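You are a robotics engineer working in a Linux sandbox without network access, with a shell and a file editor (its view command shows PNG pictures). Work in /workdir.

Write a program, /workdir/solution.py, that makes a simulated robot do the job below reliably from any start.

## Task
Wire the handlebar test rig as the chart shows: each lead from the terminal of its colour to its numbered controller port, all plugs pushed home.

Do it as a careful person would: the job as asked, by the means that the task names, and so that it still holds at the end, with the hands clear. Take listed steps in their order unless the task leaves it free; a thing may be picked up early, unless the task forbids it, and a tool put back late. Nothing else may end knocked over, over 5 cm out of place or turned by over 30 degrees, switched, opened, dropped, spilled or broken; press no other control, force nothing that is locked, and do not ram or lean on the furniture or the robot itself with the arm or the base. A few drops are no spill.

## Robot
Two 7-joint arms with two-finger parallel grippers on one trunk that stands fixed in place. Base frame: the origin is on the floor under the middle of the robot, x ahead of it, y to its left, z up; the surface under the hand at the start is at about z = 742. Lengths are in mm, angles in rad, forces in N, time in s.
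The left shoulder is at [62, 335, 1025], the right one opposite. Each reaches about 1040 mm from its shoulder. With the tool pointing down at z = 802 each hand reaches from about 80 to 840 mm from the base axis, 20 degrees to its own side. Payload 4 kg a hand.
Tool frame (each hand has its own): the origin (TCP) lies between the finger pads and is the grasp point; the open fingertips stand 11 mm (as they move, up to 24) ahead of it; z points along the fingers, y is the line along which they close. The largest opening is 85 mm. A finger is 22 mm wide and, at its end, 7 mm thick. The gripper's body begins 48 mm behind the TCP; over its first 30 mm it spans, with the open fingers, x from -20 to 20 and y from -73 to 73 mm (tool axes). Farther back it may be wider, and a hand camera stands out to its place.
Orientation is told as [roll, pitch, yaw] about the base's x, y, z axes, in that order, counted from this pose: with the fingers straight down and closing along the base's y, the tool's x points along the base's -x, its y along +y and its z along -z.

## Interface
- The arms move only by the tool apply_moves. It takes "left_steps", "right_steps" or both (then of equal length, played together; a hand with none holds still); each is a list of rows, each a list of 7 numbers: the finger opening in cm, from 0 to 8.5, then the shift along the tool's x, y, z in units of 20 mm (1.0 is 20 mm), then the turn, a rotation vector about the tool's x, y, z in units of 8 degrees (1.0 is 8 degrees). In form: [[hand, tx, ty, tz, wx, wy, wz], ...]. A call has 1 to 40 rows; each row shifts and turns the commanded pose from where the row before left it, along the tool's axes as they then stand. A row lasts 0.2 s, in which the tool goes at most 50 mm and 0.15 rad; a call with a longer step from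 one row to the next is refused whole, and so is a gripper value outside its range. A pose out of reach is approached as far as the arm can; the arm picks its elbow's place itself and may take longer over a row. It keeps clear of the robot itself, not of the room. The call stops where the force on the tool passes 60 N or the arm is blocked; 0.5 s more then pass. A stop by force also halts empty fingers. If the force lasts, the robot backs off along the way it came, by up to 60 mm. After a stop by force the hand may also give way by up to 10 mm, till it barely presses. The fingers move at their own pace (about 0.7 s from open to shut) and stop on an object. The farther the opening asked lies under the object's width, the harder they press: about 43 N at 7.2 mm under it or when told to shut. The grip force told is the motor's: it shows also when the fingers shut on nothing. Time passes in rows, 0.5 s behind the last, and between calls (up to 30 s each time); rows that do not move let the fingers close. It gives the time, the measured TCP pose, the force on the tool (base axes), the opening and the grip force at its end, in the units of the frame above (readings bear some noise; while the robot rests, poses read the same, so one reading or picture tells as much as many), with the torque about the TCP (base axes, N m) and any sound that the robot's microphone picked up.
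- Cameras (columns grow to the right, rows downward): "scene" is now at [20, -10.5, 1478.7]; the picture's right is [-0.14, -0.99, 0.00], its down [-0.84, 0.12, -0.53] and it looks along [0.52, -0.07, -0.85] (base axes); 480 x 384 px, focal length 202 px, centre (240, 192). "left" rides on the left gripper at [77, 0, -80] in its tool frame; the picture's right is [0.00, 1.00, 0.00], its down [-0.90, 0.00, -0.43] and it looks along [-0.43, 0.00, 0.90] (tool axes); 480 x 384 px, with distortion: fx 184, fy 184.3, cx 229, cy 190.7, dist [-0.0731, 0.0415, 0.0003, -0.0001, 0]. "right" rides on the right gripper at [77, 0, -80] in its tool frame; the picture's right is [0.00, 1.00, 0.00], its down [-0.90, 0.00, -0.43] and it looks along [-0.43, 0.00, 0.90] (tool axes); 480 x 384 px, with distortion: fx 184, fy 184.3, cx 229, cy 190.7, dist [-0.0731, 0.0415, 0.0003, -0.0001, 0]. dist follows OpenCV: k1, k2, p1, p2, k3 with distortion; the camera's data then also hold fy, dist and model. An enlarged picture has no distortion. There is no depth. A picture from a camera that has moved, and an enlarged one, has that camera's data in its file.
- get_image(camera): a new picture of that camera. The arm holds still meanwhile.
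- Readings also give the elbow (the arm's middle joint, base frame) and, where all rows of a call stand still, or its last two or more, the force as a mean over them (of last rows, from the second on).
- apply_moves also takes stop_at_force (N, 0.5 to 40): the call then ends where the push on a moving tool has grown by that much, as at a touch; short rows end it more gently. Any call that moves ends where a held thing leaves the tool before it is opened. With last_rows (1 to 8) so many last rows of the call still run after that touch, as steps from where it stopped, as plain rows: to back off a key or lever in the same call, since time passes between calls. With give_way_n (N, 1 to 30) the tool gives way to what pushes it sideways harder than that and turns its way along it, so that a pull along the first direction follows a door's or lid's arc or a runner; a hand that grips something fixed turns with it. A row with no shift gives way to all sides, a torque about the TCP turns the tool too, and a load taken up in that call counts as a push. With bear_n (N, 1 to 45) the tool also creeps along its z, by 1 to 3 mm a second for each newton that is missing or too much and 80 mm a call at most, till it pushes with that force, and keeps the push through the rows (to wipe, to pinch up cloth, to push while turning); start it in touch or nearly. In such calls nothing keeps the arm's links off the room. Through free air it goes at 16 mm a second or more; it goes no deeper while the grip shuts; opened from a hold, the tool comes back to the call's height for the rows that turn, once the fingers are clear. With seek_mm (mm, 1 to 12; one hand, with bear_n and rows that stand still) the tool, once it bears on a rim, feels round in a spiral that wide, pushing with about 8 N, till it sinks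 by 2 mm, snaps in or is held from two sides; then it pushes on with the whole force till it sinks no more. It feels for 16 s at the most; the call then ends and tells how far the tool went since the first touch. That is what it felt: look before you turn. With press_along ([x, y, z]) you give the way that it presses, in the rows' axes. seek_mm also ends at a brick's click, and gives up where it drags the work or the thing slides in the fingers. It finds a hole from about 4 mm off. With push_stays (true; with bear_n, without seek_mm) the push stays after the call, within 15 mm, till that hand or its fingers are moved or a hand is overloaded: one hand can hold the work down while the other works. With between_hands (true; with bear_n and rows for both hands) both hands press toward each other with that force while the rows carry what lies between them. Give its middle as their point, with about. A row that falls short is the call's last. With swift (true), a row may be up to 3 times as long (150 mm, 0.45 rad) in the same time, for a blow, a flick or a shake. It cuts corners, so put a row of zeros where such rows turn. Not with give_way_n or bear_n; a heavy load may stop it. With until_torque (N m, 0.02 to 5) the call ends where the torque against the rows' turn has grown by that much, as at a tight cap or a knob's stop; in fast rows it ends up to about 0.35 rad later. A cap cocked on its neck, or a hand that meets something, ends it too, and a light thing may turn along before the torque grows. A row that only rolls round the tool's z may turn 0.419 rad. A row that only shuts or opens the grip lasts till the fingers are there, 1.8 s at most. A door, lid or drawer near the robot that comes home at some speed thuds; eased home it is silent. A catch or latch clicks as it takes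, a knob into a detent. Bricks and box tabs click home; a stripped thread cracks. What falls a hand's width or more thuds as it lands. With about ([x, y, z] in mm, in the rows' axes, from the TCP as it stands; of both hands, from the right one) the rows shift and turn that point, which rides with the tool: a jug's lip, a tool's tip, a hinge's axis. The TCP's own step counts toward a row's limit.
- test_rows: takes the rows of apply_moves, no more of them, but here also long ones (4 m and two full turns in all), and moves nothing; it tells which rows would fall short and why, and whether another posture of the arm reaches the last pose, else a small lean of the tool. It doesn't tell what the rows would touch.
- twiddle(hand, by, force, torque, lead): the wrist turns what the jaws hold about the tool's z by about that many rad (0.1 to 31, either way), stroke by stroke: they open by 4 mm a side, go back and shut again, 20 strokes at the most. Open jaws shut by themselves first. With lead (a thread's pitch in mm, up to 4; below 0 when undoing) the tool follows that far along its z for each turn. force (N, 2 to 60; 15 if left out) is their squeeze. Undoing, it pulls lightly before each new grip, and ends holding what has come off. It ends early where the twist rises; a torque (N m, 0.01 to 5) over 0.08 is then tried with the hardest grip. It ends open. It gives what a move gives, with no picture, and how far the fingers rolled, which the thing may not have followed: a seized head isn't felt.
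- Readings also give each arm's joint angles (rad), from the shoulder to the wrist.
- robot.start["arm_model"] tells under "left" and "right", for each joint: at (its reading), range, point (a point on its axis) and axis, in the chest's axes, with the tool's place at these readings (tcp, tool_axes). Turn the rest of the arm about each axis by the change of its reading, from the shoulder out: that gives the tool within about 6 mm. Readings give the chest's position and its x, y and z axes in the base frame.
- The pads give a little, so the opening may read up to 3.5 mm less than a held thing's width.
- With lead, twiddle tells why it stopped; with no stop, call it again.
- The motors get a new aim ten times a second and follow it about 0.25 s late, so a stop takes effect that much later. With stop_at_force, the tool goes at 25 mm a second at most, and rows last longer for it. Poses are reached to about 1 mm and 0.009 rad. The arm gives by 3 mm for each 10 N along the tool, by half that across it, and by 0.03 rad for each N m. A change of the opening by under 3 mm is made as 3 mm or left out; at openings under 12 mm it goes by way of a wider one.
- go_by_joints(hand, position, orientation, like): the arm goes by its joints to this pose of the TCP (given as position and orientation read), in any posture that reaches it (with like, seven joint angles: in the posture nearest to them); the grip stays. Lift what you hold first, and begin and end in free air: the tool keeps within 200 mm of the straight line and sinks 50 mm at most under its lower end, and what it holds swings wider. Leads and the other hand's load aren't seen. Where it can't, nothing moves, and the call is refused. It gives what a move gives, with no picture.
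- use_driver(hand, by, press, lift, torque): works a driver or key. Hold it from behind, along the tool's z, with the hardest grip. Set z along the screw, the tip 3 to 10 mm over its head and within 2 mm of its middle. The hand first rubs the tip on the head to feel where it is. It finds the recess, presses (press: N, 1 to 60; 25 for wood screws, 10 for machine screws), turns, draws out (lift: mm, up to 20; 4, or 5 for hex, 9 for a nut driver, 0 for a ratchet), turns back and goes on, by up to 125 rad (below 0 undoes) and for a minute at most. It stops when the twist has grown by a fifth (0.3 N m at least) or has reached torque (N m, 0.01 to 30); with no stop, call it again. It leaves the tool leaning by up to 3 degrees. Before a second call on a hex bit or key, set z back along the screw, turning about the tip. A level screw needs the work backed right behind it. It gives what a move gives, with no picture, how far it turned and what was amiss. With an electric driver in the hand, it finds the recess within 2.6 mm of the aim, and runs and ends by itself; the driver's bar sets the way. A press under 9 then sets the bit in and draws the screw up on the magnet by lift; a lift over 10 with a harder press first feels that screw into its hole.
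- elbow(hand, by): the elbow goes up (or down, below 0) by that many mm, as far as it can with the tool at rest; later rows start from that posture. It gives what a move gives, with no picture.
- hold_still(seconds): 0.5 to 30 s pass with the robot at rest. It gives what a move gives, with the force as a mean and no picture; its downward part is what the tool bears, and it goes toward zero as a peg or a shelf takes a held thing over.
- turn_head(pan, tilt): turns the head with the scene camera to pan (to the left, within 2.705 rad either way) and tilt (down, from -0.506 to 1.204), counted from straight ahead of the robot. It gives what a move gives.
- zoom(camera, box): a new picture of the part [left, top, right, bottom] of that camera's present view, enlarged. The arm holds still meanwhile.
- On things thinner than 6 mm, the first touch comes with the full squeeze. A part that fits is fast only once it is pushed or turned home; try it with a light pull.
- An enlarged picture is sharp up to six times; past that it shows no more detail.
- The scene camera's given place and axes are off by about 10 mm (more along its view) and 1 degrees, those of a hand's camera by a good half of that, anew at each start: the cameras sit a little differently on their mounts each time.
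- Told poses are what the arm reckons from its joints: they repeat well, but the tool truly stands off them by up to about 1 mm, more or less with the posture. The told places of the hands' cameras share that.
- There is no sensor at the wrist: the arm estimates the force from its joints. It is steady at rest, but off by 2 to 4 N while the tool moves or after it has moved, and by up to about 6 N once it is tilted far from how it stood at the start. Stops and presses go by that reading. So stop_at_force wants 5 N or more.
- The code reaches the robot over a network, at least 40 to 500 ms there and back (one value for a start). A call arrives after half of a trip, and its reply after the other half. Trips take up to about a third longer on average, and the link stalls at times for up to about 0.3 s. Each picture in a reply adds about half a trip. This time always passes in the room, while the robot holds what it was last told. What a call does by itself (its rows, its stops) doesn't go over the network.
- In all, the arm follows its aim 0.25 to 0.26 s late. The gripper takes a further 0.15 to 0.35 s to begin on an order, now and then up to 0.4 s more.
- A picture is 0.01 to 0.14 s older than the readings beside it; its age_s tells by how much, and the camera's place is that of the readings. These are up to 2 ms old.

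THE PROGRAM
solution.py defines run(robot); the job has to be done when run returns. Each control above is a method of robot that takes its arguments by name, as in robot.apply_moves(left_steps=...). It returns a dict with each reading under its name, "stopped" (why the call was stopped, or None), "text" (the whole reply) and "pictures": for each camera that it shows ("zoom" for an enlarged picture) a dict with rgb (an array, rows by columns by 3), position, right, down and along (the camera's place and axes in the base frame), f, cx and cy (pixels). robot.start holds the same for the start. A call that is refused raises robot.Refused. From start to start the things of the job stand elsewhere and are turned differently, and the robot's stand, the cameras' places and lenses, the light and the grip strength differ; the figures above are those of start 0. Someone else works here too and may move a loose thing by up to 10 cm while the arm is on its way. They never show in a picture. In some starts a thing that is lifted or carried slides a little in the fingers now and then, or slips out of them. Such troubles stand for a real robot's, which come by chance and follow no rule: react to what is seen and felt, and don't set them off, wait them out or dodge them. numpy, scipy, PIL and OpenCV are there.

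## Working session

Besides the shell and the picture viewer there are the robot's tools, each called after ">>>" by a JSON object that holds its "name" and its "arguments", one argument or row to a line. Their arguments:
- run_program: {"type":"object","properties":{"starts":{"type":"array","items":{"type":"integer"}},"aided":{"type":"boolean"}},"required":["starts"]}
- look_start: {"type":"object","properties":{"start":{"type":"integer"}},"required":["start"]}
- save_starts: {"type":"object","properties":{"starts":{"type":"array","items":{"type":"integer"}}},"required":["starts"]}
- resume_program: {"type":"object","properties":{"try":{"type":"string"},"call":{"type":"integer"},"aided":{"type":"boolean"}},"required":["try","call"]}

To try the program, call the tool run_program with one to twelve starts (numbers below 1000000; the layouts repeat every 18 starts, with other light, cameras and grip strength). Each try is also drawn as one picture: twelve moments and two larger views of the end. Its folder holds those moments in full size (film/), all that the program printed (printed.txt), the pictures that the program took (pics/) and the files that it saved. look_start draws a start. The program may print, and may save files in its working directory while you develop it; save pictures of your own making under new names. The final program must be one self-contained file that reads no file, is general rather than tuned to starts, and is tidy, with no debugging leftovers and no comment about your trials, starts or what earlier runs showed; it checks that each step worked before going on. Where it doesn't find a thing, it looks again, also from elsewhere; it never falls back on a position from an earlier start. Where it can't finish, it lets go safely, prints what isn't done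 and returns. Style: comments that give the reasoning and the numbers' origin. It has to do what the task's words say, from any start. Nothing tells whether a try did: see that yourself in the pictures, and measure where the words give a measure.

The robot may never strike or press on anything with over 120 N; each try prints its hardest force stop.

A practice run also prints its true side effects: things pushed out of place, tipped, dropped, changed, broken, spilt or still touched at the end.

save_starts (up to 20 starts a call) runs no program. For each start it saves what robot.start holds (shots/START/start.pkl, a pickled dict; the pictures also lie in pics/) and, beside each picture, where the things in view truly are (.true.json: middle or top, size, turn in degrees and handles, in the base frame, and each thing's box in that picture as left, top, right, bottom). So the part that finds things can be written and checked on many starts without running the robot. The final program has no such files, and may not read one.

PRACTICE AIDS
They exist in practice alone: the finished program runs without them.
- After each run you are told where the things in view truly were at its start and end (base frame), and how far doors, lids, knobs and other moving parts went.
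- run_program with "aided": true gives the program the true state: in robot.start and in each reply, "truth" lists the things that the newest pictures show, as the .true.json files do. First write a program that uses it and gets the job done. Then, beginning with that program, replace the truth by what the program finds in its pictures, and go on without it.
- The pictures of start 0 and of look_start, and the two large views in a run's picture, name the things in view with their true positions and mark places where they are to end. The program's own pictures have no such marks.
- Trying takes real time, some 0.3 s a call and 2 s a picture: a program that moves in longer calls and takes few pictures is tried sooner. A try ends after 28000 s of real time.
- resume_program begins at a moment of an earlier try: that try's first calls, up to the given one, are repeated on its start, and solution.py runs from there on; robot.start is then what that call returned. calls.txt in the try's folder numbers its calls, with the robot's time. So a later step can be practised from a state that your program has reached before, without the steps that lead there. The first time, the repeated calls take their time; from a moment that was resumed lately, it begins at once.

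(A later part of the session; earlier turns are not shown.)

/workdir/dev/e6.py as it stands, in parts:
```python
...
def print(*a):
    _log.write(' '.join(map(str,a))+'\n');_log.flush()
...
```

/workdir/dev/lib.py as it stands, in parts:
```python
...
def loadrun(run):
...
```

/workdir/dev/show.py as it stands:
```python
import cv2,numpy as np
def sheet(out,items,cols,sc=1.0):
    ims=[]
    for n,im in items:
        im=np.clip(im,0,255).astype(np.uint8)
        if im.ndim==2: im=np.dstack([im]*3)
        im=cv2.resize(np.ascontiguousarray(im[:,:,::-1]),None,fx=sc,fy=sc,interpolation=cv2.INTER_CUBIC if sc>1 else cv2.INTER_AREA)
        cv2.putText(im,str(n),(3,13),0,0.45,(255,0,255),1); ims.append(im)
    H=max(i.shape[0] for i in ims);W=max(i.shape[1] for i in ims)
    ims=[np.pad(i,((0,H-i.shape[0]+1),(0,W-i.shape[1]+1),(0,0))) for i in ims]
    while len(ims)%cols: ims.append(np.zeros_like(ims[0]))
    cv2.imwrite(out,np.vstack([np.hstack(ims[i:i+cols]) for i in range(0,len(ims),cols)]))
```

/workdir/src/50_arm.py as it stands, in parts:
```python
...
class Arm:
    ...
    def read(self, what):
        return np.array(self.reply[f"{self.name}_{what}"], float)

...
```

```bash
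cd /workdir && cat src/10_head.py src/40_leads.py
```

```text
"""Wires the handlebar test rig as its chart shows.

The head camera finds the rig and reads the chart. All three cameras are then calibrated on the
rig's ten sockets, whose spacing is known. After that one step is repeated: look at the whole
bench, check the plugs that are in, and take the next loose plug to its socket. Each plug is
found again from close above before it is gripped, and measured between the fingers before it
is pushed in. Every step starts from fresh pictures, so a plug that slips or a lead that someone
moves is simply found again.

Lengths are in mm, angles in rad, forces in N. The sizes of rig, bench and leads were measured
in the cameras' pictures; those of the robot come from its description.
"""
import itertools
from collections import Counter
from contextlib import suppress
from dataclasses import dataclass

import cv2
import numpy as np
from scipy import ndimage
from scipy.optimize import least_squares
from scipy.spatial.transform import Rotation

SIDE = {"left": 1, "right": -1}
UP = np.array([0.0, 0.0, 1.0])
BENCH_GUESS = 742.0         # the height given for the surface; only the first search uses it

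# The sockets stand in one level row on the rig's front; this is how far each is left of port 3.
TERMINALS = {"white": 340.0, "red": 250.0, "green": 160.0, "blue": -160.0, "yellow": -250.0}
PORTS = {1: 68.0, 2: 34.0, 3: 0.0, 4: -34.0, 5: -68.0}
SOCKETS = {**TERMINALS, **PORTS}
COLOURS = tuple(TERMINALS)
SOCKET_HEIGHT = 42.0        # above the bench
SOCKET_RADIUS = 8.0         # of the dark disc round the hole

# A plug, along its axis from the middle of its body: steel pin, coloured body, black boot, cord.
PIN_TIP, BODY_FRONT, BODY_REAR, BOOT_END = 24.0, 14.0, -14.5, -24.0
PLUG_RADIUS = 6.0
HOME = PIN_TIP - BODY_FRONT     # how deep the pin is in when the body meets the socket
CORD_LENGTH = 420.0


class Trouble(Exception):
    """A step did not work out."""


class Missing(Trouble):
    """A closer look shows no plug where one seemed to lie."""

    def __init__(self, place):
        super().__init__("the plug is not where it seemed to be")
        self.place = place


class Snagged(Trouble):
    """Something held the hand back, and it has returned to where that move began."""


def heading(yaw):
    return np.array([np.cos(yaw), np.sin(yaw), 0.0])


def leftward(yaw):
    return np.array([-np.sin(yaw), np.cos(yaw), 0.0])


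def bearing(vector):
    return np.arctan2(vector[1], vector[0])


def wrap(angle):
    return (angle + np.pi) % (2 * np.pi) - np.pi


def apart(a, b):
    """The distance between points as seen from above."""
    return np.linalg.norm(a[..., :2] - b[..., :2], axis=-1)


@dataclass
class Rig:
    """Where the rig stands: the mouth of port 3, and the way that plugs go in.
    Its own coordinates are (inward, left, up); the leads lie at negative `inward`."""
    origin: np.ndarray
    yaw: float

    def point(self, inward, left, up=0.0):
        return self.origin + inward * heading(self.yaw) + left * leftward(self.yaw) + up * UP

    def socket(self, name):
        return self.point(0.0, SOCKETS[name])

    def local(self, points):
        return (points - self.origin) @ np.array([heading(self.yaw), leftward(self.yaw), UP]).T

    @property
    def bench(self):
        return self.origin[2] - SOCKET_HEIGHT


# ---------------------------------------------------------------- finding plugs and cords

@dataclass
class Plug:
    """A plug that lies on the bench with its pin toward `yaw`, or a place for one."""
    colour: str
    centre: np.ndarray
    yaw: float
    score: float = 1.0

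    def point(self, along):
        return self.centre + along * heading(self.yaw)

    def moved(self, by):
        return Plug(self.colour, self.centre + by, self.yaw)

    def patch(self, along, half_width):
        return plane_grid(self.centre, heading(self.yaw), along, leftward(self.yaw), (-half_width, half_width), 1.0)


class Plan:
    """Pictures from one camera, redrawn as seen from straight above, for things at one level.
    `maps` tells how surely each cell has a lead's colour or is dark; `others`, for each colour,
    how surely it has that of another lead."""

    def __init__(self, views, origin, yaw, ahead, across, step):
        self.view, self.step = views[0], step
        self.grid = plane_grid(origin, heading(yaw), ahead, leftward(yaw), across, step)
        images, masks = zip(*(view.sample(self.grid) for view in views))
        weights = np.array([ndimage.distance_transform_edt(mask) + 1e-3 for mask in masks], np.float32)[..., None]
        image, shown = (weights * images).sum(0) / weights.sum(0), np.any(masks, axis=0)
        self.image = image  #D

        # White and dark are told against the bare bench round them: the median over 50 mm.
        coarse = cv2.resize(image, None, fx=step / 2, fy=step / 2, interpolation=cv2.INTER_AREA)
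        bench = cv2.medianBlur(np.clip(coarse, 0, 255).astype(np.uint8), 25).astype(np.float32)
        bench = cv2.resize(cv2.GaussianBlur(bench, (0, 0), 2), shown.shape[::-1])
        white = np.minimum(1.2 * bench + 5, 252)        # a fifth brighter, unless the camera clips
        self.maps = hues(balanced(image, shown))
        grey = 1 - np.max(list(self.maps.values()), axis=0)
        self.maps["white"] = grey * ramp(image, white - np.maximum(0.7 * (white - bench), 8), white).min(-1)
        self.maps["dark"] = grey * ramp((image / (bench + 5)).max(-1), 0.75, 0.5)
        for layer in self.maps.values():
            layer *= shown
        self.others = {colour: np.max([self.maps[other] for other in COLOURS if other != colour], axis=0)
                       for colour in COLOURS}

    def values(self, layer, points):
        index = [(points - self.grid[0, 0]) @ (neighbour - self.grid[0, 0]) / self.step ** 2
                 for neighbour in (self.grid[1, 0], self.grid[0, 1])]
        return ndimage.map_coordinates(layer, index, order=1)

    def mean(self, layer, centres, yaws, along, across):
        """The mean of a layer over a set of points, for each of many places that a plug may have."""
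        a, b = (v.ravel() for v in np.meshgrid(along, across))
        cos, sin = np.cos(yaws)[..., None], np.sin(yaws)[..., None]
        offsets = np.stack([a * cos - b * sin, a * sin + b * cos, 0 * a * cos], -1)
        return self.values(layer, centres[..., None, :] + offsets).mean(-1)

    def likeness(self, colour, centres, yaws):
        """How much like a plug (0 to 1): a coloured body wider than a cord, none of that colour
        beside or ahead of it, a black boot and a cord behind. What another cord hides counts
        a good half."""
        def part(name, along, across, credit=0.0):
            seen = self.mean(self.maps[name], centres, yaws, along, across)
            return seen + credit * self.mean(self.others[colour], centres, yaws, along, across) if credit else seen
        body = np.minimum(*(part(colour, np.linspace(-11, 11, 7), [side * 2.5, side * 4], 0.6) for side in (-1, 1)))
        beside = part(colour, np.linspace(-20, 12, 5), [-10, 10])
        ahead = part(colour, [20, 24, 28], [-3, 0, 3])
        boot = part("dark", [-22, -20, -18], [-1.5, 0, 1.5], 0.55)
        tail = np.max([part(colour, [-28, -32], [left]) for left in (-3, 0, 3)], axis=0)
        return np.clip(body - 0.7 * beside - 0.4 * ahead, 0, 1) * (0.3 + 0.55 * boot + 0.15 * tail)

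    def plugs(self, colour):
        """Everything that looks like a plug of this colour, the likeliest first."""
        # The search starts wherever the colour fills a 9 mm square, which a 4 mm cord doesn't.
        size = int(9 / self.step) | 1
        thick = cv2.blur(self.maps[colour], (size, size))
        thick -= cv2.blur(self.maps[colour], (4 * size + 1, 4 * size + 1))
        seeds = np.argwhere((thick > 0.3) & (thick == ndimage.maximum_filter(thick, size)))
        yaws = np.radians(np.arange(0, 360, 8))[:, None]
        slide = np.arange(-14, 15, 2.0)[:, None] * np.stack([np.cos(yaws), np.sin(yaws), 0 * yaws], -1)
        found = []
        for row, column in seeds:
            centres = self.grid[row, column] + slide
            scores = self.likeness(colour, centres, yaws)
            k, j = np.unravel_index(scores.argmax(), scores.shape)
            if scores[k, j] > 0.25:
                found.append(self.refine(Plug(colour, centres[k, j], yaws[k, 0])))

        # Without a boot nothing scores over 0.3, and two plugs can't share a body or a boot.
        kept = []
        for plug in sorted(found, key=lambda plug: -plug.score):
            if plug.score > 0.35 and all(apart(plug.point(along), other.point(along)) > 2 * PLUG_RADIUS - 1
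                                         for other in kept for along in (0, -20)):
                kept.append(plug)
        return kept

    def refine(self, plug):
        """Shifts and turns the plug till its outline fits: inside it the body's colour and the
        boot's black count for it, bare bench against it, and a cord on top not at all."""
        body = 2 * self.maps[plug.colour] + self.others[plug.colour] - 1
        boot = 2 * self.maps["dark"] + self.others[plug.colour] - 1
        for size in (2.0, 1.0, 1.0, 0.5, 0.25):
            along, left, turn = size * np.array(list(itertools.product((0, -1, 1), repeat=3))).T
            centres = plug.point(along[:, None]) + left[:, None] * leftward(plug.yaw)
            yaws = plug.yaw + turn / PIN_TIP
            fit = 4 * self.mean(body, centres, yaws, np.linspace(BODY_REAR, BODY_FRONT, 20), np.linspace(-6.5, 6.5, 14))
            fit += self.mean(boot, centres, yaws, np.linspace(BOOT_END, BODY_REAR, 8), np.linspace(-3.8, 3.8, 8))
            plug = Plug(plug.colour, centres[fit.argmax()], wrap(yaws[fit.argmax()]))
        plug.score = float(self.likeness(plug.colour, plug.centre, np.array(plug.yaw)))
        return plug

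    def room(self, taken, height):
        """A layer with the distance to the nearest thing in `taken`. What is thinner than half
        a cord is grain, or the glint on a pin. A cord may hang in the air, so it is counted all
        along its line of sight up to `height`."""
        thin = int(np.ceil(2.0 / self.step))
        taken = ndimage.binary_opening(taken > 0.5, np.ones((thin, thin))).astype(np.float32)
        smeared = [self.values(taken, self.view.onto_level(self.grid + up * UP, self.grid[0, 0, 2]))
                   for up in np.arange(0, height + 1, 6)]
        return (ndimage.distance_transform_edt(np.max(smeared, axis=0) < 0.5) * self.step).astype(np.float32)

    def trace(self, colour, point, yaw):
        """Follows a cord from a point on it, also for 40 mm under other cords; a point every 5 mm."""
        trail, sure = [point], 1
        turns = np.radians(np.arange(-40, 41, 4))
        while len(trail) < min(sure + 8, CORD_LENGTH / 5 + 4):
            own, hidden = (self.mean(layer, trail[-1], yaw + turns, [3, 5, 7, 10], [-1, 0, 1])
                           for layer in (self.maps[colour], self.others[colour]))
            best = (own + 0.3 * hidden - 0.3 * np.abs(turns)).argmax()
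            yaw += turns[best]
            trail.append(trail[-1] + 5 * heading(yaw))
            if own[best] > 0.4:
                sure = len(trail)
        return np.array(trail[:sure])

    def gap(self, colour, rig, socket):
        """By how much the plug in this socket stands short of home, or None if there is none.
        The plan must be at the sockets' level. The boot is the mark, as the body has the colour
        of the terminal behind it."""
        gaps, lefts = (v.ravel() for v in np.meshgrid(np.arange(-3, HOME + 2, 0.5), np.arange(-3, 3.1, 1.0)))
        centres, yaw = rig.point(-(BODY_FRONT + gaps[:, None]), SOCKETS[socket] + lefts[:, None]), np.array(rig.yaw)
        parts = (("dark", np.linspace(BOOT_END + 2, BODY_REAR, 8), [-2, 0, 2]),
                 (colour, np.linspace(BODY_REAR + 3, BODY_REAR + 10, 8), [-3, 0, 3]),
                 (colour, np.linspace(BOOT_END - 5, BOOT_END, 6), [0]))
        boot, body, cord = (self.mean(self.maps[name], centres, yaw, *patch) for name, *patch in parts)
        hidden = sum(self.mean(self.others[colour], centres, yaw, *patch) for _, *patch in parts)
        best = (boot + body + cord + 0.8 * hidden).argmax()       # another cord on top must not shift the fit
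        if body[best] > 0.3 and boot[best] + cord[best] > 0.4: log("  seat", socket, gaps[best], lefts[best], boot[best], body[best], cord[best])  #D
        return gaps[best] if body[best] > 0.5 and boot[best] + cord[best] > 0.7 else None


# ---------------------------------------------------------------- the plug in the hand

@dataclass
class Hold:
    """How a plug sits between the fingers: its middle in the tool's axes, and how far its nose
    dips. The pads fix the rest. It points along the tool's -x, away from the hand's camera."""
    centre: np.ndarray
    dip: float = 0.0

    @property
    def forward(self):
        return np.array([-np.cos(self.dip), 0.0, np.sin(self.dip)])

    def point(self, along, up=0.0):
        return self.centre + along * self.forward - up * np.array([np.sin(self.dip), 0.0, np.cos(self.dip)])


def summit(signal, near):
    """The middle of the peak at this index, to a fraction of a sample."""
    index = np.arange(max(near - 5, 0), min(near + 6, len(signal)))
    weight = np.maximum(signal[index] - 0.5 * signal[index].max(), 0) + 1e-9
    return weight @ index / weight.sum()


def dark_band(rise, starts, lengths):
    """The clearest fall of the light that a rise follows: (how clear, where it falls, where it rises)."""
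    strength, start, end = max((min(-rise[i], rise[i + n]), i, i + n) for i in starts for n in lengths)
    return strength, summit(-rise, start), summit(rise, end)


def measure_hold(view, pose, lying, colour):
    """How the plug sits in the fingers, or None if no plug is seen there, or another cord with it.
    `lying` is the hold that it would have if it had lain flat and had not moved since.

    The camera looks along the gap between the pads. It sees three edges cross that gap: the two
    ends of the boot and the front of the body. The boot's width tells how far off they are."""
    position, axes = pose
    camera = (view.position - position) @ axes
    sight = (lying.centre - camera) * [1, 0, 1]
    distance = np.linalg.norm(sight)
    sight /= distance
    onward = np.array([-sight[2], 0.0, sight[0]])

    # A strip square to the line of sight, in cells of 0.1 mm; column 80 is the middle of the gap.
    step, first = 0.1, -30.0
    grid = plane_grid(lying.centre, onward, (first, 34), np.array([0.0, 1.0, 0.0]), (-8, 8), step)
    strip, _ = view.sample(position + grid @ axes.T)
    line = np.log(strip[:, 72:89] + 12).mean(1)

    # The boot is a fall of the light and, 5 to 12 mm on, a rise; and so it is across, 6 to 9 mm on.
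    rise = ndimage.gaussian_filter1d(line.max(1), 1.5, order=1)
    strength, start, end = dark_band(rise, range(5, 280), range(50, 120))
    if strength < 0.05:
        log("  hold: no boot", strength)  #D
        return None
    row = int(start + 0.45 * (end - start))
    sideways = ndimage.gaussian_filter1d(strip[row - 6:row + 7].max(-1).mean(0), 1.2, order=1)
    clear, left, right = dark_band(sideways, range(15, 66), range(65, 90))
    width, sure = right - left, clear > 4       # on the bench, the fingers' shadow may hide its sides

    def row_of(point):
        return ((point - camera) @ onward * distance / ((point - camera) @ sight) - first) / step

    # Where the three edges are on the plug, as (along, up). The boot is a cone, 7.15 mm wide at
    # -18.1 and wider by 0.27 mm for each mm.
    boot_start, boot_end, body_front = (-23.8, 2.0), (-14.6, 4.0), (13.6, 5.5)

    def misses(x, front):
        hold = Hold(np.array([x[0], 0.0, x[1]]), x[2])
        near, far = row_of(hold.point(BOOT_END)), row_of(hold.point(BOOT_END + 10))
        along = BOOT_END + 10 * (row - near) / (far - near)
        boot = (7.15 + 0.27 * (along + 18.1)) * distance / ((hold.point(along) - camera) @ sight) / step
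        lowest = max(hold.point(*edge)[2] for edge in ((BODY_REAR, -PLUG_RADIUS), (BODY_FRONT, -PLUG_RADIUS), (PIN_TIP, -1.5)))
        return [row_of(hold.point(*boot_start)) - start, row_of(hold.point(*boot_end)) - end,
                0.0 if front is None else (row_of(hold.point(*body_front)) - front) / 1.5, sure * (boot - width) / 0.6,
                # Weaker hints: its lowest point was on the bench, and it was about where and as expected.
                (lowest - lying.centre[2] - PLUG_RADIUS) / 1.2, (x[0] - lying.centre[0]) / 6, x[2] / 0.3]

    def fit(front):
        x = least_squares(misses, [*lying.centre[[0, 2]], 0.01], args=(front,), x_scale=[1, 1, 0.05], loss="soft_l1").x
        return Hold(np.array([x[0], 0.0, x[1]]), x[2]), np.abs(misses(x, front)[:3]).max()

    # The front edge has whatever lies behind it for a ground, so it is sought as any change of
    # colour within some 2 mm of where the boot alone puts it.
    change = np.linalg.norm(ndimage.gaussian_filter1d(line, 1.5, axis=0, order=1), axis=1)
    change -= ndimage.median_filter(change, 21)
    expected = row_of(fit(None)[0].point(*body_front))
    likely = np.exp(-0.5 * ((np.arange(len(change)) - expected) * step / 2.0) ** 2)
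    front = summit(change, (np.minimum(change, 0.04) * likely).argmax())
    hold, miss = fit(front)
    if miss > 6 or front - end < 100:
        log("  hold: no fit", miss, front - end)  #D
        return None

    body = hues(strip[int(end) + 15:int(front) - 15, 40:121])
    own = body.pop(colour).mean() if colour in body else 1.0
    foreign = np.max(list(body.values()), axis=0).mean()
    log("  hold", hold.centre - lying.centre, np.degrees(hold.dip), "miss", miss, "foreign", foreign, "own", own)  #D
    return hold if own > 0.6 and foreign < 0.08 else None
```

```bash
cd /workdir && cat src/50_arm.py; python3 dev/lg2.py runs/044_start176 380 560 | cut -c1-220 | head -70
```

```text
# ---------------------------------------------------------------- moving

FINGERS_DOWN = np.diag([-1.0, 1.0, -1.0])       # the tool's axes at orientation [0, 0, 0]
CAMERA_PLACE = np.array([77.0, 0.0, -80.0])     # a hand's camera in the tool's axes; only for aiming zooms
CAMERA_AXES = np.array([[0.0, 1.0, 0.0], [-0.903, 0.0, -0.43], [-0.43, 0.0, 0.903]])
EASY_POSTURE = [-0.7, 0.35, -0.7, 1.6, 0.25, 1.3, 2.5]      # elbow up, each joint well inside its range


def tool_axes(yaw, pitch=0.0):
    return Rotation.from_euler("ZY", [yaw, pitch]).as_matrix() @ FINGERS_DOWN


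class Arm:
    """One arm with its gripper and camera. A pose is (position, matrix of the tool's axes)."""

    def __init__(self, robot, name):
        self.robot, self.name = robot, name
        self.shoulder = np.array([62.0, SIDE[name] * 335.0, 1025.0])
        self.reply = robot.start
        self.aim = self.pose        # rows count from the commanded pose, not from the measured one
        self.jaws = 85.0
        self.mount = np.zeros(6)
        self.rig = None             # as this arm sees it, so that its own 1 mm of error cancels
        self.parked = False

    def read(self, what):
        return np.array(self.reply[f"{self.name}_{what}"], float)

    @property
    def pose(self):
        return self.read("position"), Rotation.from_euler("xyz", self.read("orientation")).as_matrix() @ FINGERS_DOWN

    def rows(self, path, step, turn):
        """The path as rows of at most `step` and `turn`, in their units of 1 cm, 20 mm and 8 degrees."""
        rows = []
        position, axes = self.aim
        for goal, goal_axes in path:
            twist = Rotation.from_matrix(axes.T @ goal_axes).as_rotvec()
            count = int(max(np.linalg.norm(goal - position) / step, np.linalg.norm(twist) / turn)) + 1
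            for _ in range(count):
                shift = axes.T @ (goal - position) / count
                rows.append([float(v) for v in (self.jaws / 10, *shift / 20, *np.degrees(twist) / count / 8)])
                axes = axes @ Rotation.from_rotvec(twist / count).as_matrix()
            position = goal
        return rows

    def can_follow(self, path):
        rows = self.rows(path, 150.0, 0.5)
        return len(rows) <= 40 and "fall short" not in self.robot.test_rows(**{f"{self.name}_steps": rows})["text"]

    def move(self, *path, step=40.0, jaws=None, **options):
        """Goes through the poses in straight lines, and tells whether it got to the last one."""
        if jaws is not None:
            self.jaws = jaws
        self.parked = False
        rows = self.rows(path, step, 0.12)
        for first in range(0, len(rows), 40):
            self.reply = self.robot.apply_moves(**{f"{self.name}_steps": rows[first:first + 40]}, **options)
            if self.reply["stopped"] or "out of reach" in self.reply["text"]:
                self.aim = self.pose
                return False
        self.aim = path[-1]
        return True

    def shift(self, by, **options):
        return self.move((self.aim[0] + by, self.aim[1]), **options)

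    def set_jaws(self, opening):
        self.move(self.aim, jaws=opening)

    def relax(self):
        """Aims at where the tool is, so that it pushes no more."""
        self.move(self.pose)

    def rise(self):
        """Goes up till no cord can hang on the fingers: a wired one reaches 230 mm over the bench.
        One that has caught on them is slackened and then tried harder, from a little farther back.
        At the worst that draws a plug, which is put in again."""
        for force in (10.0, 10.0, 20.0, 40.0):
            position, axes = self.aim
            if position[2] > BENCH_GUESS + 250:
                return
            self.move((np.r_[position[:2], BENCH_GUESS + 260], axes), stop_at_force=force)
            if not self.reply["stopped"]:
                return
            log("  rise stopped", self.pose[0], self.read("wrist_force"))  #D
            self.move((position, axes), (position + [-25.0, 0.0, 5.0], axes), stop_at_force=10.0)
        raise Trouble("a cord holds the hand")

    def park(self):
        """Goes out of the head camera's view of bench and chart, and unwinds the arm if need be."""
        if self.parked:
            return
        self.rise()
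        position, yaw = np.array([430.0, SIDE[self.name] * 430.0, 1030.0]), SIDE[self.name] * 0.45
        arrived = self.move((position, tool_axes(yaw)), step=48.0)
        if not arrived or np.abs(self.read("joint angles") - EASY_POSTURE).max() > 0.8:
            try:
                self.reply = self.robot.go_by_joints(hand=self.name, position=position.tolist(),
                                                     orientation=[0.0, 0.0, yaw], like=EASY_POSTURE)
                self.aim = self.pose if self.reply["stopped"] else (position, tool_axes(yaw))
            except self.robot.Refused:
                log("go_by_joints refused")  #D
                self.move((position, tool_axes(yaw)))
        self.parked = True

    def look(self):
        return View(self.robot.get_image(camera=self.name)["pictures"][self.name], self.mount)

    def look_at(self, points):
        """An enlarged picture of the points."""
        position, axes = self.pose
        right, down, along = CAMERA_AXES @ axes.T
        whole = View(dict(self.robot.start["pictures"][self.name], position=position + axes @ CAMERA_PLACE,
                          right=right, down=down, along=along), self.mount)
        return View(self.robot.zoom(camera=self.name, box=whole.zoom_box(points))["pictures"]["zoom"], self.mount)


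# ---------------------------------------------------------------- finding one's bearings

class Survey:
    """Finds the rig, reads the chart and calibrates all three cameras on the sockets. As told,
    the cameras are off by 5 to 10 mm, while a 4 mm pin has to meet its hole within about one."""

    def __init__(self, robot, arms):
        self.robot, self.arms = robot, arms
        self.scene_mount = np.zeros(6)
        rig = self.find_rig()
        self.chart = self.find_chart(rig)
        for arm in arms:
            self.calibrate(arm, rig)
            arm.park()
            rig = arm.rig
        self.rig = Rig(np.mean([arm.rig.origin for arm in arms], axis=0), np.mean([arm.rig.yaw for arm in arms]))
        self.calibrate_scene()

    def scene_zoom(self, points):
        return View(self.robot.zoom(camera="scene", box=self.scene.zoom_box(points))["pictures"]["zoom"], self.scene_mount)

    def bench_views(self, arm=None):
        """The bench in front of the rig, in two halves so that a cord is some three pixels wide.
        They are seen from the head, or from an arm that is held so that its fingers hide none of it."""
        halves = [[self.rig.point(inward, left, -SOCKET_HEIGHT) for inward in (-370, 50) for left in span]
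                  for span in ((-30, 480), (-440, 70))]
        if arm is None:
            return [self.scene_zoom(half) for half in halves]
        arm.move((self.rig.point(-240, 30 + 50 * SIDE[arm.name], 340), tool_axes(self.rig.yaw, np.radians(-10))), jaws=85.0)
        views = [arm.look_at(half) for half in halves]
        arm.park()
        return views

    def find_rig(self):
        for arm in self.arms:
            arm.park()
        for pan in (None, 0.0, 0.5, -0.5):
            if pan is not None:
                self.robot.turn_head(pan=pan, tilt=0.9)
            self.scene = View(self.robot.get_image(camera="scene")["pictures"]["scene"])
            rig = rough_rig(self.scene)
            if rig is not None:
                return rig
        raise Trouble("the rig is not to be seen")

    def chart_views(self, rig):
        """Views of the chart for as long as they are asked for: from the head, then from the hands."""
        for width, top in ((280, 400), (380, 500), (200, 350)):
            yield self.scene_zoom([rig.point(inward, left, up) for inward, up in ((100, 0), (200, top))
                                   for left in (-width, width)])
        for arm in self.arms:
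            arm.move((rig.point(-130, SIDE[arm.name] * 120, 300), tool_axes(rig.yaw, np.radians(-60))))
            view = arm.look()
            arm.park()
            yield view

    def find_chart(self, rig):
        """The first reading that two views agree on, or else the only one that there is."""
        readings = []
        for view in self.chart_views(rig):
            reading = read_chart(view, rig)
            log("chart", reading)  #D
            if reading in readings:
                return reading
            if reading is not None:
                readings.append(reading)
        if len(readings) != 1:
            raise Trouble("the chart can't be read")
        return readings[0]

    def calibrate(self, arm, rough):
        """Looks at the sockets with the hand turned about all three axes; only so can an error of
        the camera's mount be told from one of the rig's place."""
        # (aside from port 3, yaw, pitch and roll in degrees, distance). The wide views take in
        # terminals as well, which settles which port is which, and they are clear of the handlebar
        # even if the rig is 100 mm nearer than it seems. The close ones need one of them first.
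        wide = [(70, 0, -35, 0, 130), (110, 0, -30, 0, 150), (20, 0, -45, 0, 150)]
        close = [(40, 40, -25, 0, 90), (90, 5, -20, 25, 90), (90, 5, -20, -25, 90), (110, 0, -8, 0, 90), (140, -10, -45, 0, 90)]
        side, sightings, rig, miss = SIDE[arm.name], [], rough, np.inf
        for stations, enough, doubt in ((wide, 1, 90), (close * 2, 6, 16)):
            for aside, yaw, pitch, roll, distance in stations:
                turn = Rotation.from_euler("xyz", [roll, pitch, np.degrees(rig.yaw) + side * yaw], degrees=True)
                axes = turn.as_matrix() @ FINGERS_DOWN
                arm.move((rig.point(0, side * aside) - distance * axes[:, 2], axes), jaws=85.0)
                view = arm.look()
                if seen := find_sockets(view, rig, doubt):
                    sightings.append((view.picture, seen))
                    arm.mount, rig, miss = adjust(sightings, rough, rig_doubt=50.0, mount_doubt=6.0)
                    log("cal", arm.name, len(seen), arm.mount[:3], rig.origin, np.degrees(rig.yaw), miss)  #D
                if len(sightings) == enough:
                    break
            if not sightings:
                break
        if len(sightings) < 3 or miss > 1.5:
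            raise Trouble(f"the {arm.name} hand's camera does not find the sockets")
        arm.rig = rig

    def calibrate_scene(self):
        """Fits the head camera to the rig as the hands found it, from closer views if need be."""
        sightings = []
        for width in (None, 120, 240):
            views = self.bench_views() if width is None else [
                self.scene_zoom([self.rig.point(0, left - width), self.rig.point(0, left + width)]) for left in (170, -100)]
            sightings += [(view.picture, seen) for view in views if (seen := find_sockets(view, self.rig, 70))]
            if sum(len(seen) for _, seen in sightings) >= len(SOCKETS):
                break
        if sightings:       # without any, its told place has to do: the hands look again anyway
            self.scene_mount, _, _ = adjust(sightings, self.rig, rig_doubt=0.05, mount_doubt=12.0)
            self.scene = View(self.scene.picture, self.scene_mount)
        log("scene", [len(s) for _, s in sightings], self.scene_mount)  #D
# runs/044_start176
401 red red L 0 from[-224 337] 85 ; brush [6 2] 1 ; back 35 ; 436 search blue [-156 141] 104 1 ; 436 tow blue L 0 [-201 283] [-84 84 0] ; 450 blue blue R 0 from[-194 266] -52 ; brush [2 1] -0 ; back -25 ; 495 search blue
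509 search blue [-195 166] 91 1 ; 509 blue 2 L 20 ; !! 513 blue the plug is not where it seemed to be
523 search blue [-199 168] 92 1 ; 523 blue 2 L 20 ; !! 527 blue the plug is not where it seemed to be
537 search blue [-194 166] 90 1 ; 537 blue 2 L 20 ; !! 541 blue the plug is not where it seemed to be
552 search blue [-196 166] 91 1 ; 552 blue 2 L 20 ; !! 556 blue the plug is not where it seemed to be
```

```bash
cd /workdir && cat dev/hp.py; cat dev/lib.py | head -60; sed -n 1,5p runs/044_start176/printed.txt; grep -n "" runs/044_start176/printed.txt | awk -F: '$1>0' | grep -E "^[0-9]+:\[?(45[0-9]|4[6-9][0-9]|50[0-9]|51[0-5])" | cut -c1-200 | head -60
```

```text
# in-hand pictures: hp.py RUN:n,n ...
exec(open('dev/lib.py').read())
items=[]
for a in sys.argv[1:]:
    run,ns=a.split(':'); D=loadrun('runs/'+run.replace('_','_start'))
    for n in ns.split(','):
        r=min(D['rec'],key=lambda r:abs(r['n']-int(n)))
        items.append(('%s %d'%(run,r['n']),r['pic']['rgb'].astype(np.float32)))
sheet('v/a.png',items,min(4,len(items)),0.85)
import glob,json,pickle,sys,time
_src=''.join(open(f).read() for f in sorted(glob.glob('/workdir/src/*.py')))
exec(compile(_src,'core','exec'))
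np.set_printoptions(precision=2,suppress=True,linewidth=170)
def loadpic(f):
    d=json.load(open(f[:-4]+'.json'))
    d={k:(np.array(v) if isinstance(v,list) else v) for k,v in d.items()}
    d['rgb']=cv2.imread(f)[:,:,::-1].copy()
    return d
exec(open('/workdir/dev/show.py').read())
def log(*a): print(*a)
def loadrun(run):
    D=pickle.load(open(run+'/rec.pkl','rb'))
    for r in D['rec']:
        r['pic']['rgb']=cv2.imdecode(r.pop('jpg'),1)
        m=D['cal'][r['cam']][0]
        r['view']=View(r['pic'],np.zeros(6) if m is None else m)
    D['rig']={k:Rig(*v[1]) for k,v in D['cal'].items() if v[1]}
    return D
Setback with the white lead: the hand was stopped on its way.
Setback with the white lead: the fingers came down on something.
Setback with the white lead: the fingers did not close on the plug.
Setback with the blue lead: the fingers came down on something.
Setback with the blue lead: the fingers came down on something.
```

```bash
cd /workdir && python3 - <<'E'
exec(open('dev/lib.py').read())
D=loadrun('runs/044_start176')
print([(r['n'],r['cam']) for r in D['rec'] if 380<r['n']<545])
E
python3 dev/lg2.py runs/044_start176 0 500 | cut -c1-260
```

```text
[(382, 'scene'), (384, 'scene'), (388, 'right'), (400, 'scene'), (401, 'scene'), (403, 'left'), (410, 'left'), (414, 'left'), (420, 'left'), (431, 'scene'), (432, 'scene'), (434, 'left'), (449, 'scene'), (450, 'scene'), (452, 'right'), (459, 'right'), (463, 'right'), (467, 'scene'), (469, 'scene'), (471, 'scene'), (473, 'scene'), (477, 'right'), (490, 'scene'), (491, 'scene'), (493, 'left'), (497, 'left'), (499, 'left'), (504, 'scene'), (505, 'scene'), (507, 'left'), (511, 'left'), (513, 'left'), (518, 'scene'), (519, 'scene'), (521, 'left'), (525, 'left'), (527, 'left'), (532, 'scene'), (533, 'scene'), (535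, 'left'), (539, 'left'), (541, 'left')]
# runs/044_start176
11 SHORT pproached as far as the arm can: row 4 (row 4: joint 4 at its end (1  ; 38 yellow yellow R 0 from[-126 -90] -10 ; 64 yellow 5 R 0 from[-110 -17] 38 ; 89 green 4 R 0 ; 90 SHORT pproached as far as the arm can: row 13 (row 13: joint 4 at its end ( from[
196 tow white L 0 [-234 209] [-31 115 0] ; 210 white 3 R 0 from[-226 161] -80 ; brush [-3 -12] -1 ; high 15 ; !! 220 white the fingers came down on something
226 tow white L 0 [-239 233] [-43 25 0] ; 240 white 3 R 0 from[-262 196] -73 ; brush [4 7] -1 ; !! 252 white the fingers did not close on the plug
258 white 3 R 0 from[-289 177] -99 ; brush [-6 -1] -1 ; back -25 ; 290 blue blue R 0 from[-149 110] -35 ; brush [-0 -10] -1 ; high 13 ; !! 300 blue the fingers came down on something
306 blue blue R 0 from[-146 113] -25 ; brush [-1 -9] -1 ; high 12 ; !! 316 blue the fingers came down on something
322 tow blue L 0 [-248 150] [60 103 0] ; 335 blue 2 L 20 ; !! 339 blue the plug is not where it seemed to be
349 search blue [-149 142] 114 2 ; 349 blue blue R 0 from[-154 152] -84 ; brush [-17 -1] -1 ; high 14 ; !! 361 blue the fingers came down on something
367 red 1 R 0 from[-118 -171] -19 ; 401 red red L 0 from[-224 337] 85 ; brush [6 2] 1 ; back 35 ; 436 search blue [-156 141] 104 1 ; 436 tow blue L 0 [-201 283] [-84 84 0] ; 450 blue blue R 0 from[-194 266] -52 ; brush [2 1] -0 ; back -25 ; 495 search blue [-1
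```

```bash
cd /workdir && python3 dev/hp.py 044_176:505,507,511,513,432,434,337,339
```

```text
(no output)
```

View /workdir/v/a.png

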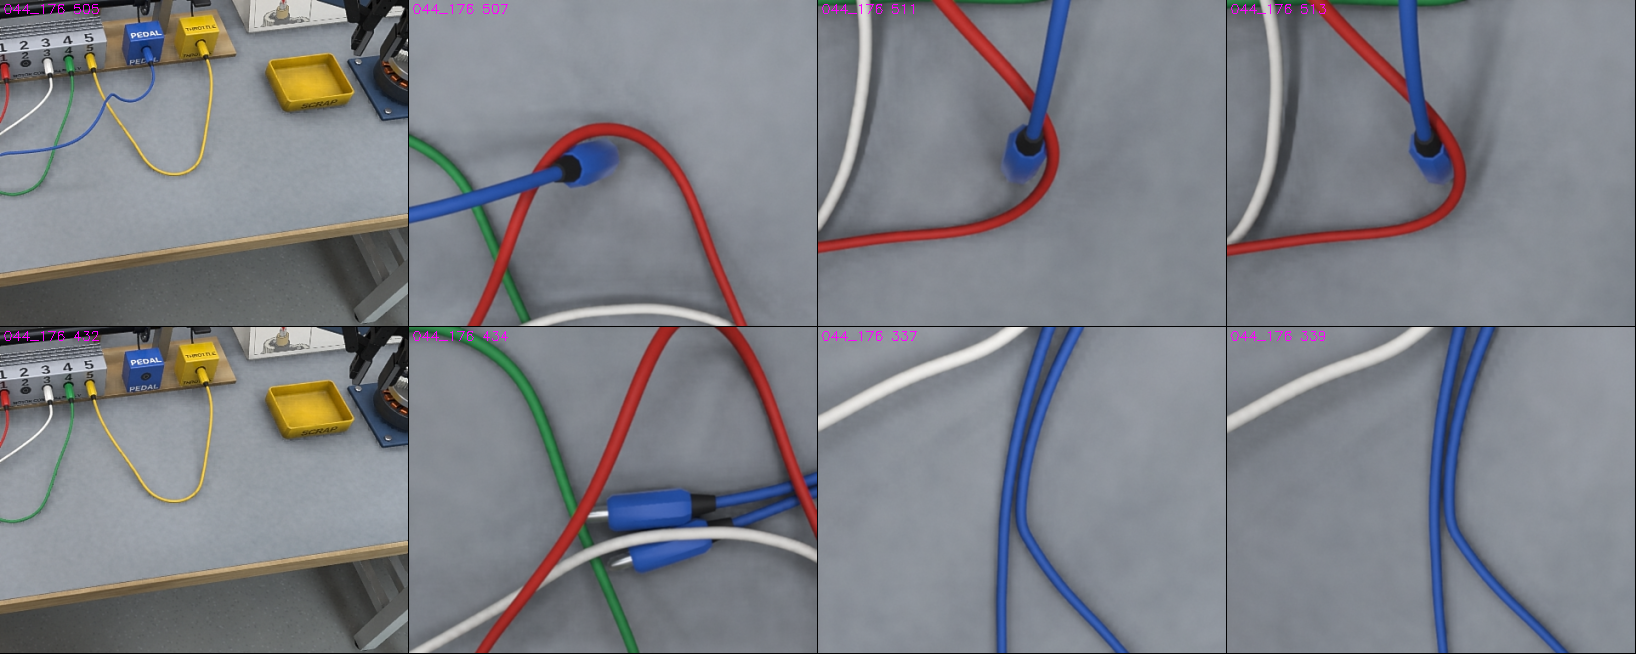

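```bash
cd /workdir && python3 dev/hp.py 044_176:449,467,469,471,473,490,504,518; grep -n "spot\|  out" runs/044_start176/*.txt | head
```

```text
runs/044_start176/log.txt:19:[38]   out []
runs/044_start176/log.txt:32:[64]   out []
runs/044_start176/log.txt:45:[89]   out []
runs/044_start176/log.txt:62:[115]   out []
runs/044_start176/log.txt:78:[141]   spot [-240.   -0.  -36.]
runs/044_start176/log.txt:79:[141]   out [array([-125.  ,  105.99,  458.  ])]
runs/044_start176/log.txt:96:[175]   out []
runs/044_start176/log.txt:119:[210]   out []
runs/044_start176/log.txt:139:[240]   out []
runs/044_start176/log.txt:151:[258]   out []
```

View /workdir/v/a.png

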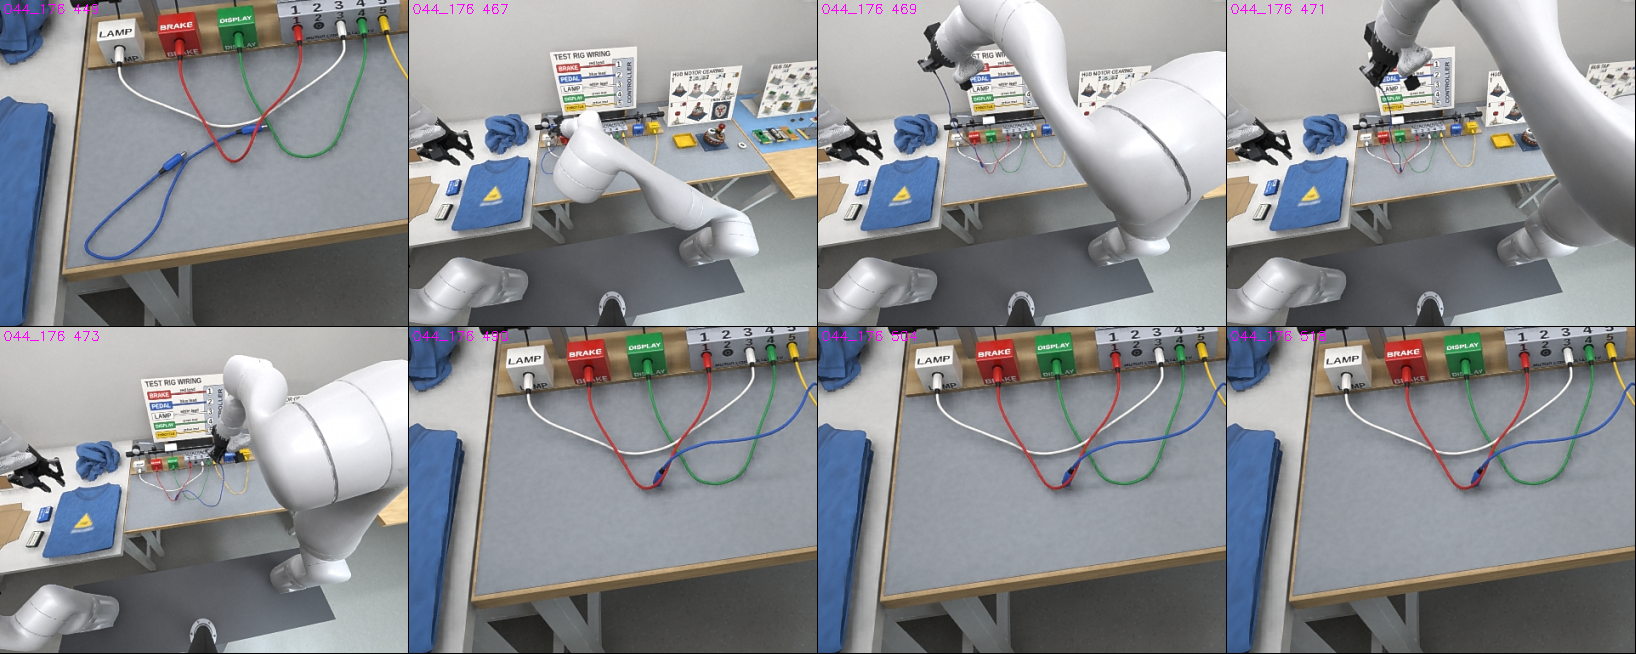

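```bash
cd /workdir && for s in 155 171 173 175 158; do python3 dev/lg2.py runs/044_start$s | cut -c1-330; done
```

```text
# runs/044_start155
38 yellow yellow R 0 from[-104 -144] 8 ; 63 yellow 5 R 0 from[-113 -72] 16 ; 88 green 4 R 0 from[-101 171] -4 ; !! 101 green the plug sits badly in the fingers
113 green 4 R 0 from[-109 -52] -13 ; 138 green green L 0 from[-95 242] 45 ; 167 white white L 0 from[-95 49] -34 ; 193 STOP stopped in row 2 (left hand): it sank and bears again, or is held from ; seek 9 snap st ; 204 search white [-161 25] 88 1 ; 204 white 3 L 0 ; !! 208 white the plug is not where it seemed to be
218 search white [-161 25] 88 1 ; 218 white 3 L 0 from[-198 36] 155 ; brush [12 13] 0 ; high 12 ; !! 228 white the fingers came down on something
234 tow white L 0 [-175 186] [-20 77 0] ; 248 white 3 R 0 from[-190 43] -110 ; brush [26 28] 0 ; high 13 ; !! 258 white the fingers came down on something
264 white 3 R 0 from[-196 42] -113 ; brush [-34 -4] 0 ; back -25 ; !! 293 white the plug is not cleanly in the fingers
305 blue blue R 0 from[-150 75] 2 ; brush [-3 -0] 0 ; back -25 ; 345 blue 2 L 0 from[-155 126] 98 ; brush [6 -20] 0 ; high 9 ; !! 355 blue the fingers came down on something
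361 blue 2 L 0 from[-146 156] 62 ; brush [6 -0] 0 ; back 35 ; 394 red 1 R 0 from[-103 -281] 1 ; 428 red red L 0 from[-211 318] 89 ; 453 tow white L 3 [-215 230] [20 77 0] ; 466 white 3 R 0 from[-119 98] -77 ; brush [4 7] 0 ; back -25 ; !! 485 white the plug sits badly in the fingers
497 white 3 R 0 from[-122 30] 6 ; !! 524 white the pin does not find the hole
537 tow white R 0 [-173 39] [-12 48 0] ; 550 white 3 R 0 from[-150 82] 38 ; back -25
# runs/044_start171
37 yellow yellow R 0 from[-56 -126] 22 ; 62 yellow 5 R 0 from[-85 -60] 25 ; 87 white white L 0 from[-100 68] 13 ; 112 white 3 R 0 from[-81 -1] -59 ; 137 blue blue R 0 from[-88 161] 2 ; 171 blue 2 L 0 from[-186 165] 80 ; 197 green green L 0 from[-66 264] -8 ; 231 green 4 L 20 ; !! 235 green the plug is not where it seemed to be
245 search green [-109 -133] 78 0 ; 245 tow green R 0 [-139 34] [-84 84 0] ; !! 250 green the fingers did not close on the cord
260 search green [-109 -132] 79 0 ; 260 tow green R 0 [-142 46] [-84 84 0] ; !! 265 green the fingers did not close on the cord
275 search green [-109 -131] 80 0 ; 275 tow green R 0 [-159 32] [-84 84 0] ; !! 280 green the fingers did not close on the cord
286 red 1 R 0 from[-106 -182] 30 ; 320 red red R 35 ; !! 324 red the plug is not where it seemed to be
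334 search red [-129 225] 86 0 ; 334 tow red L 0 [-236 93] [-0 -80 0] ; 347 red red L 0 from[-204 164] 36 ; brush [3 10] 0 ; !! 360 red the plug is not cleanly in the fingers
366 tow red L 0 [-231 144] [-31 115 0] ; 379 red red L 0 from[-249 253] 66 ; 404 green 4 R 0 from[-197 74] -53
# runs/044_start173
37 yellow yellow R 0 from[-105 -143] 8 ; 62 yellow 5 R 0 from[-114 -71] 17 ; 88 green 4 R 0 from[-101 172] -1 ; 113 green green L 0 from[-95 242] 40 ; 139 white white L 0 from[-96 49] -32 ; 183 search white [-153 25] 87 1 ; 183 white 3 L 0 ; !! 187 white the plug is not where it seemed to be
193 white 3 R 0 from[-356 418] 159 ; brush [-1 -2] 0 ; !! 205 white the fingers did not close on the plug
208 SHORT approached as far as the arm can: row 3 (row 3: joint 4 at its end (1 ; 215 search white [-153 26] 87 1 ; !! 215 white no hand gets at the cord
217 white 3 L 0 ; !! 221 white the plug is not where it seemed to be
224 SHORT roached as far as the arm can: row 4 (row 4: joint 6, 7 at its end (1 ; 228 blue blue R 0 from[-163 19] -28 ; brush [1 2] -1 ; !! 241 blue the plug is not cleanly in the fingers
247 blue blue R 0 from[-163 20] -30 ; brush [17 -6] 0 ; !! 260 blue the plug is not cleanly in the fingers
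266 tow blue L 0 [-274 74] [0 120 0] ; 279 blue blue R 0 from[-213 94] -77 ; brush [-10 6] 0 ; back -25 ; 293 STOP stopped in row 2 (right hand): the held thing left the tool; the comma ; !stop@293 [-219 122 -12] [-0 0 -2] ; !! 294 blue the hand was stopped on its way
300 tow blue L 0 [-226 125] [-60 -103 0] ; 313 blue blue R 0 from[-273 -10] -69 ; 347 blue 2 R 0 from[-231 84] 76 ; brush [0 0] 0 ; 378 red 1 R 0 from[-103 -282] 1 ; 412 red red L 0 from[-208 322] 89 ; 437 white 3 R 0 from[-179 46] -137 ; brush [0 0] 0 ; back -25
# runs/044_start175
39 yellow yellow R 0 from[-50 -129] -2 ; 66 yellow 5 R 0 from[-45 -57] 6 ; 91 white white L 0 from[-69 61] -10 ; 117 white 3 R 0 from[-80 -7] -58 ; 142 blue blue R 0 from[-135 132] -8 ; brush [-19 -6] 1 ; !! 154 blue the fingers did not close on the plug
!stop@158 [-160 123 52] [3 3 -1] ; 169 blue blue R 0 from[-142 126] -11 ; brush [-8 -10] 1 ; back -25 ; 209 blue 2 L 0 from[-188 134] 77 ; 236 green green L 0 from[-80 356] -16 ; 273 green 4 L 20 ; !! 277 green the plug is not where it seemed to be
287 search green [-164 -111] 102 0 ; 287 tow green R 3 [-157 -119] [20 -77 0] ; !stop@289 [-152 -124 7] [-1 -1 0] ; !! 290 green the hand was stopped on its way
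296 green 4 L 20 from[-189 -96] 146 ; brush [4 0] 0 ; back -25 ; 327 red 1 R 0 from[-83 -312] -9 ; 360 red red L 0 from[-214 332] 95
# runs/044_start158
10 SHORT pproached as far as the arm can: row 3 (row 3: joint 4 at its end (1  ; 37 yellow yellow R 0 from[-125 -91] -11 ; 63 yellow 5 R 0 from[-109 -19] 37 ; 89 green 4 R 0 ; 90 SHORT oached as far as the arm can: row 14 (row 14: joint 4 at its end (1 i from[-110 267] 21 ; 114 green green L 0 from[-135 334] 76 ; 146 white white
```

```bash
cd /workdir && python3 - <<'E'
exec(open('dev/lib.py').read())
for s,lo,hi in ((155,195,230),(171,225,250),(171,312,335),(173,172,200),(175,265,290)):
    D=loadrun('runs/044_start%d'%s)
    print(s,[(r['n'],r['cam'][0]) for r in D['rec'] if lo<r['n']<hi])
E
python3 dev/hp.py 044_155:199,206 044_171:230,233,319,322 044_173:178,185,192,195 044_175:272,275
```

```text
155 [(199, 's'), (200, 's'), (202, 'r'), (206, 'l'), (208, 'l'), (213, 's'), (214, 's'), (216, 'r'), (220, 'l'), (227, 'l')]
171 [(230, 's'), (231, 's'), (233, 'l'), (235, 'l'), (240, 's'), (241, 's'), (243, 'r')]
171 [(319, 's'), (320, 's'), (322, 'r'), (324, 'r'), (329, 's'), (330, 's'), (332, 'l')]
173 [(178, 's'), (179, 's'), (181, 'r'), (185, 'l'), (187, 'l'), (192, 's'), (193, 's'), (195, 'r')]
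175 [(272, 's'), (273, 's'), (275, 'l'), (277, 'l'), (282, 's'), (283, 's'), (285, 'r')]
```

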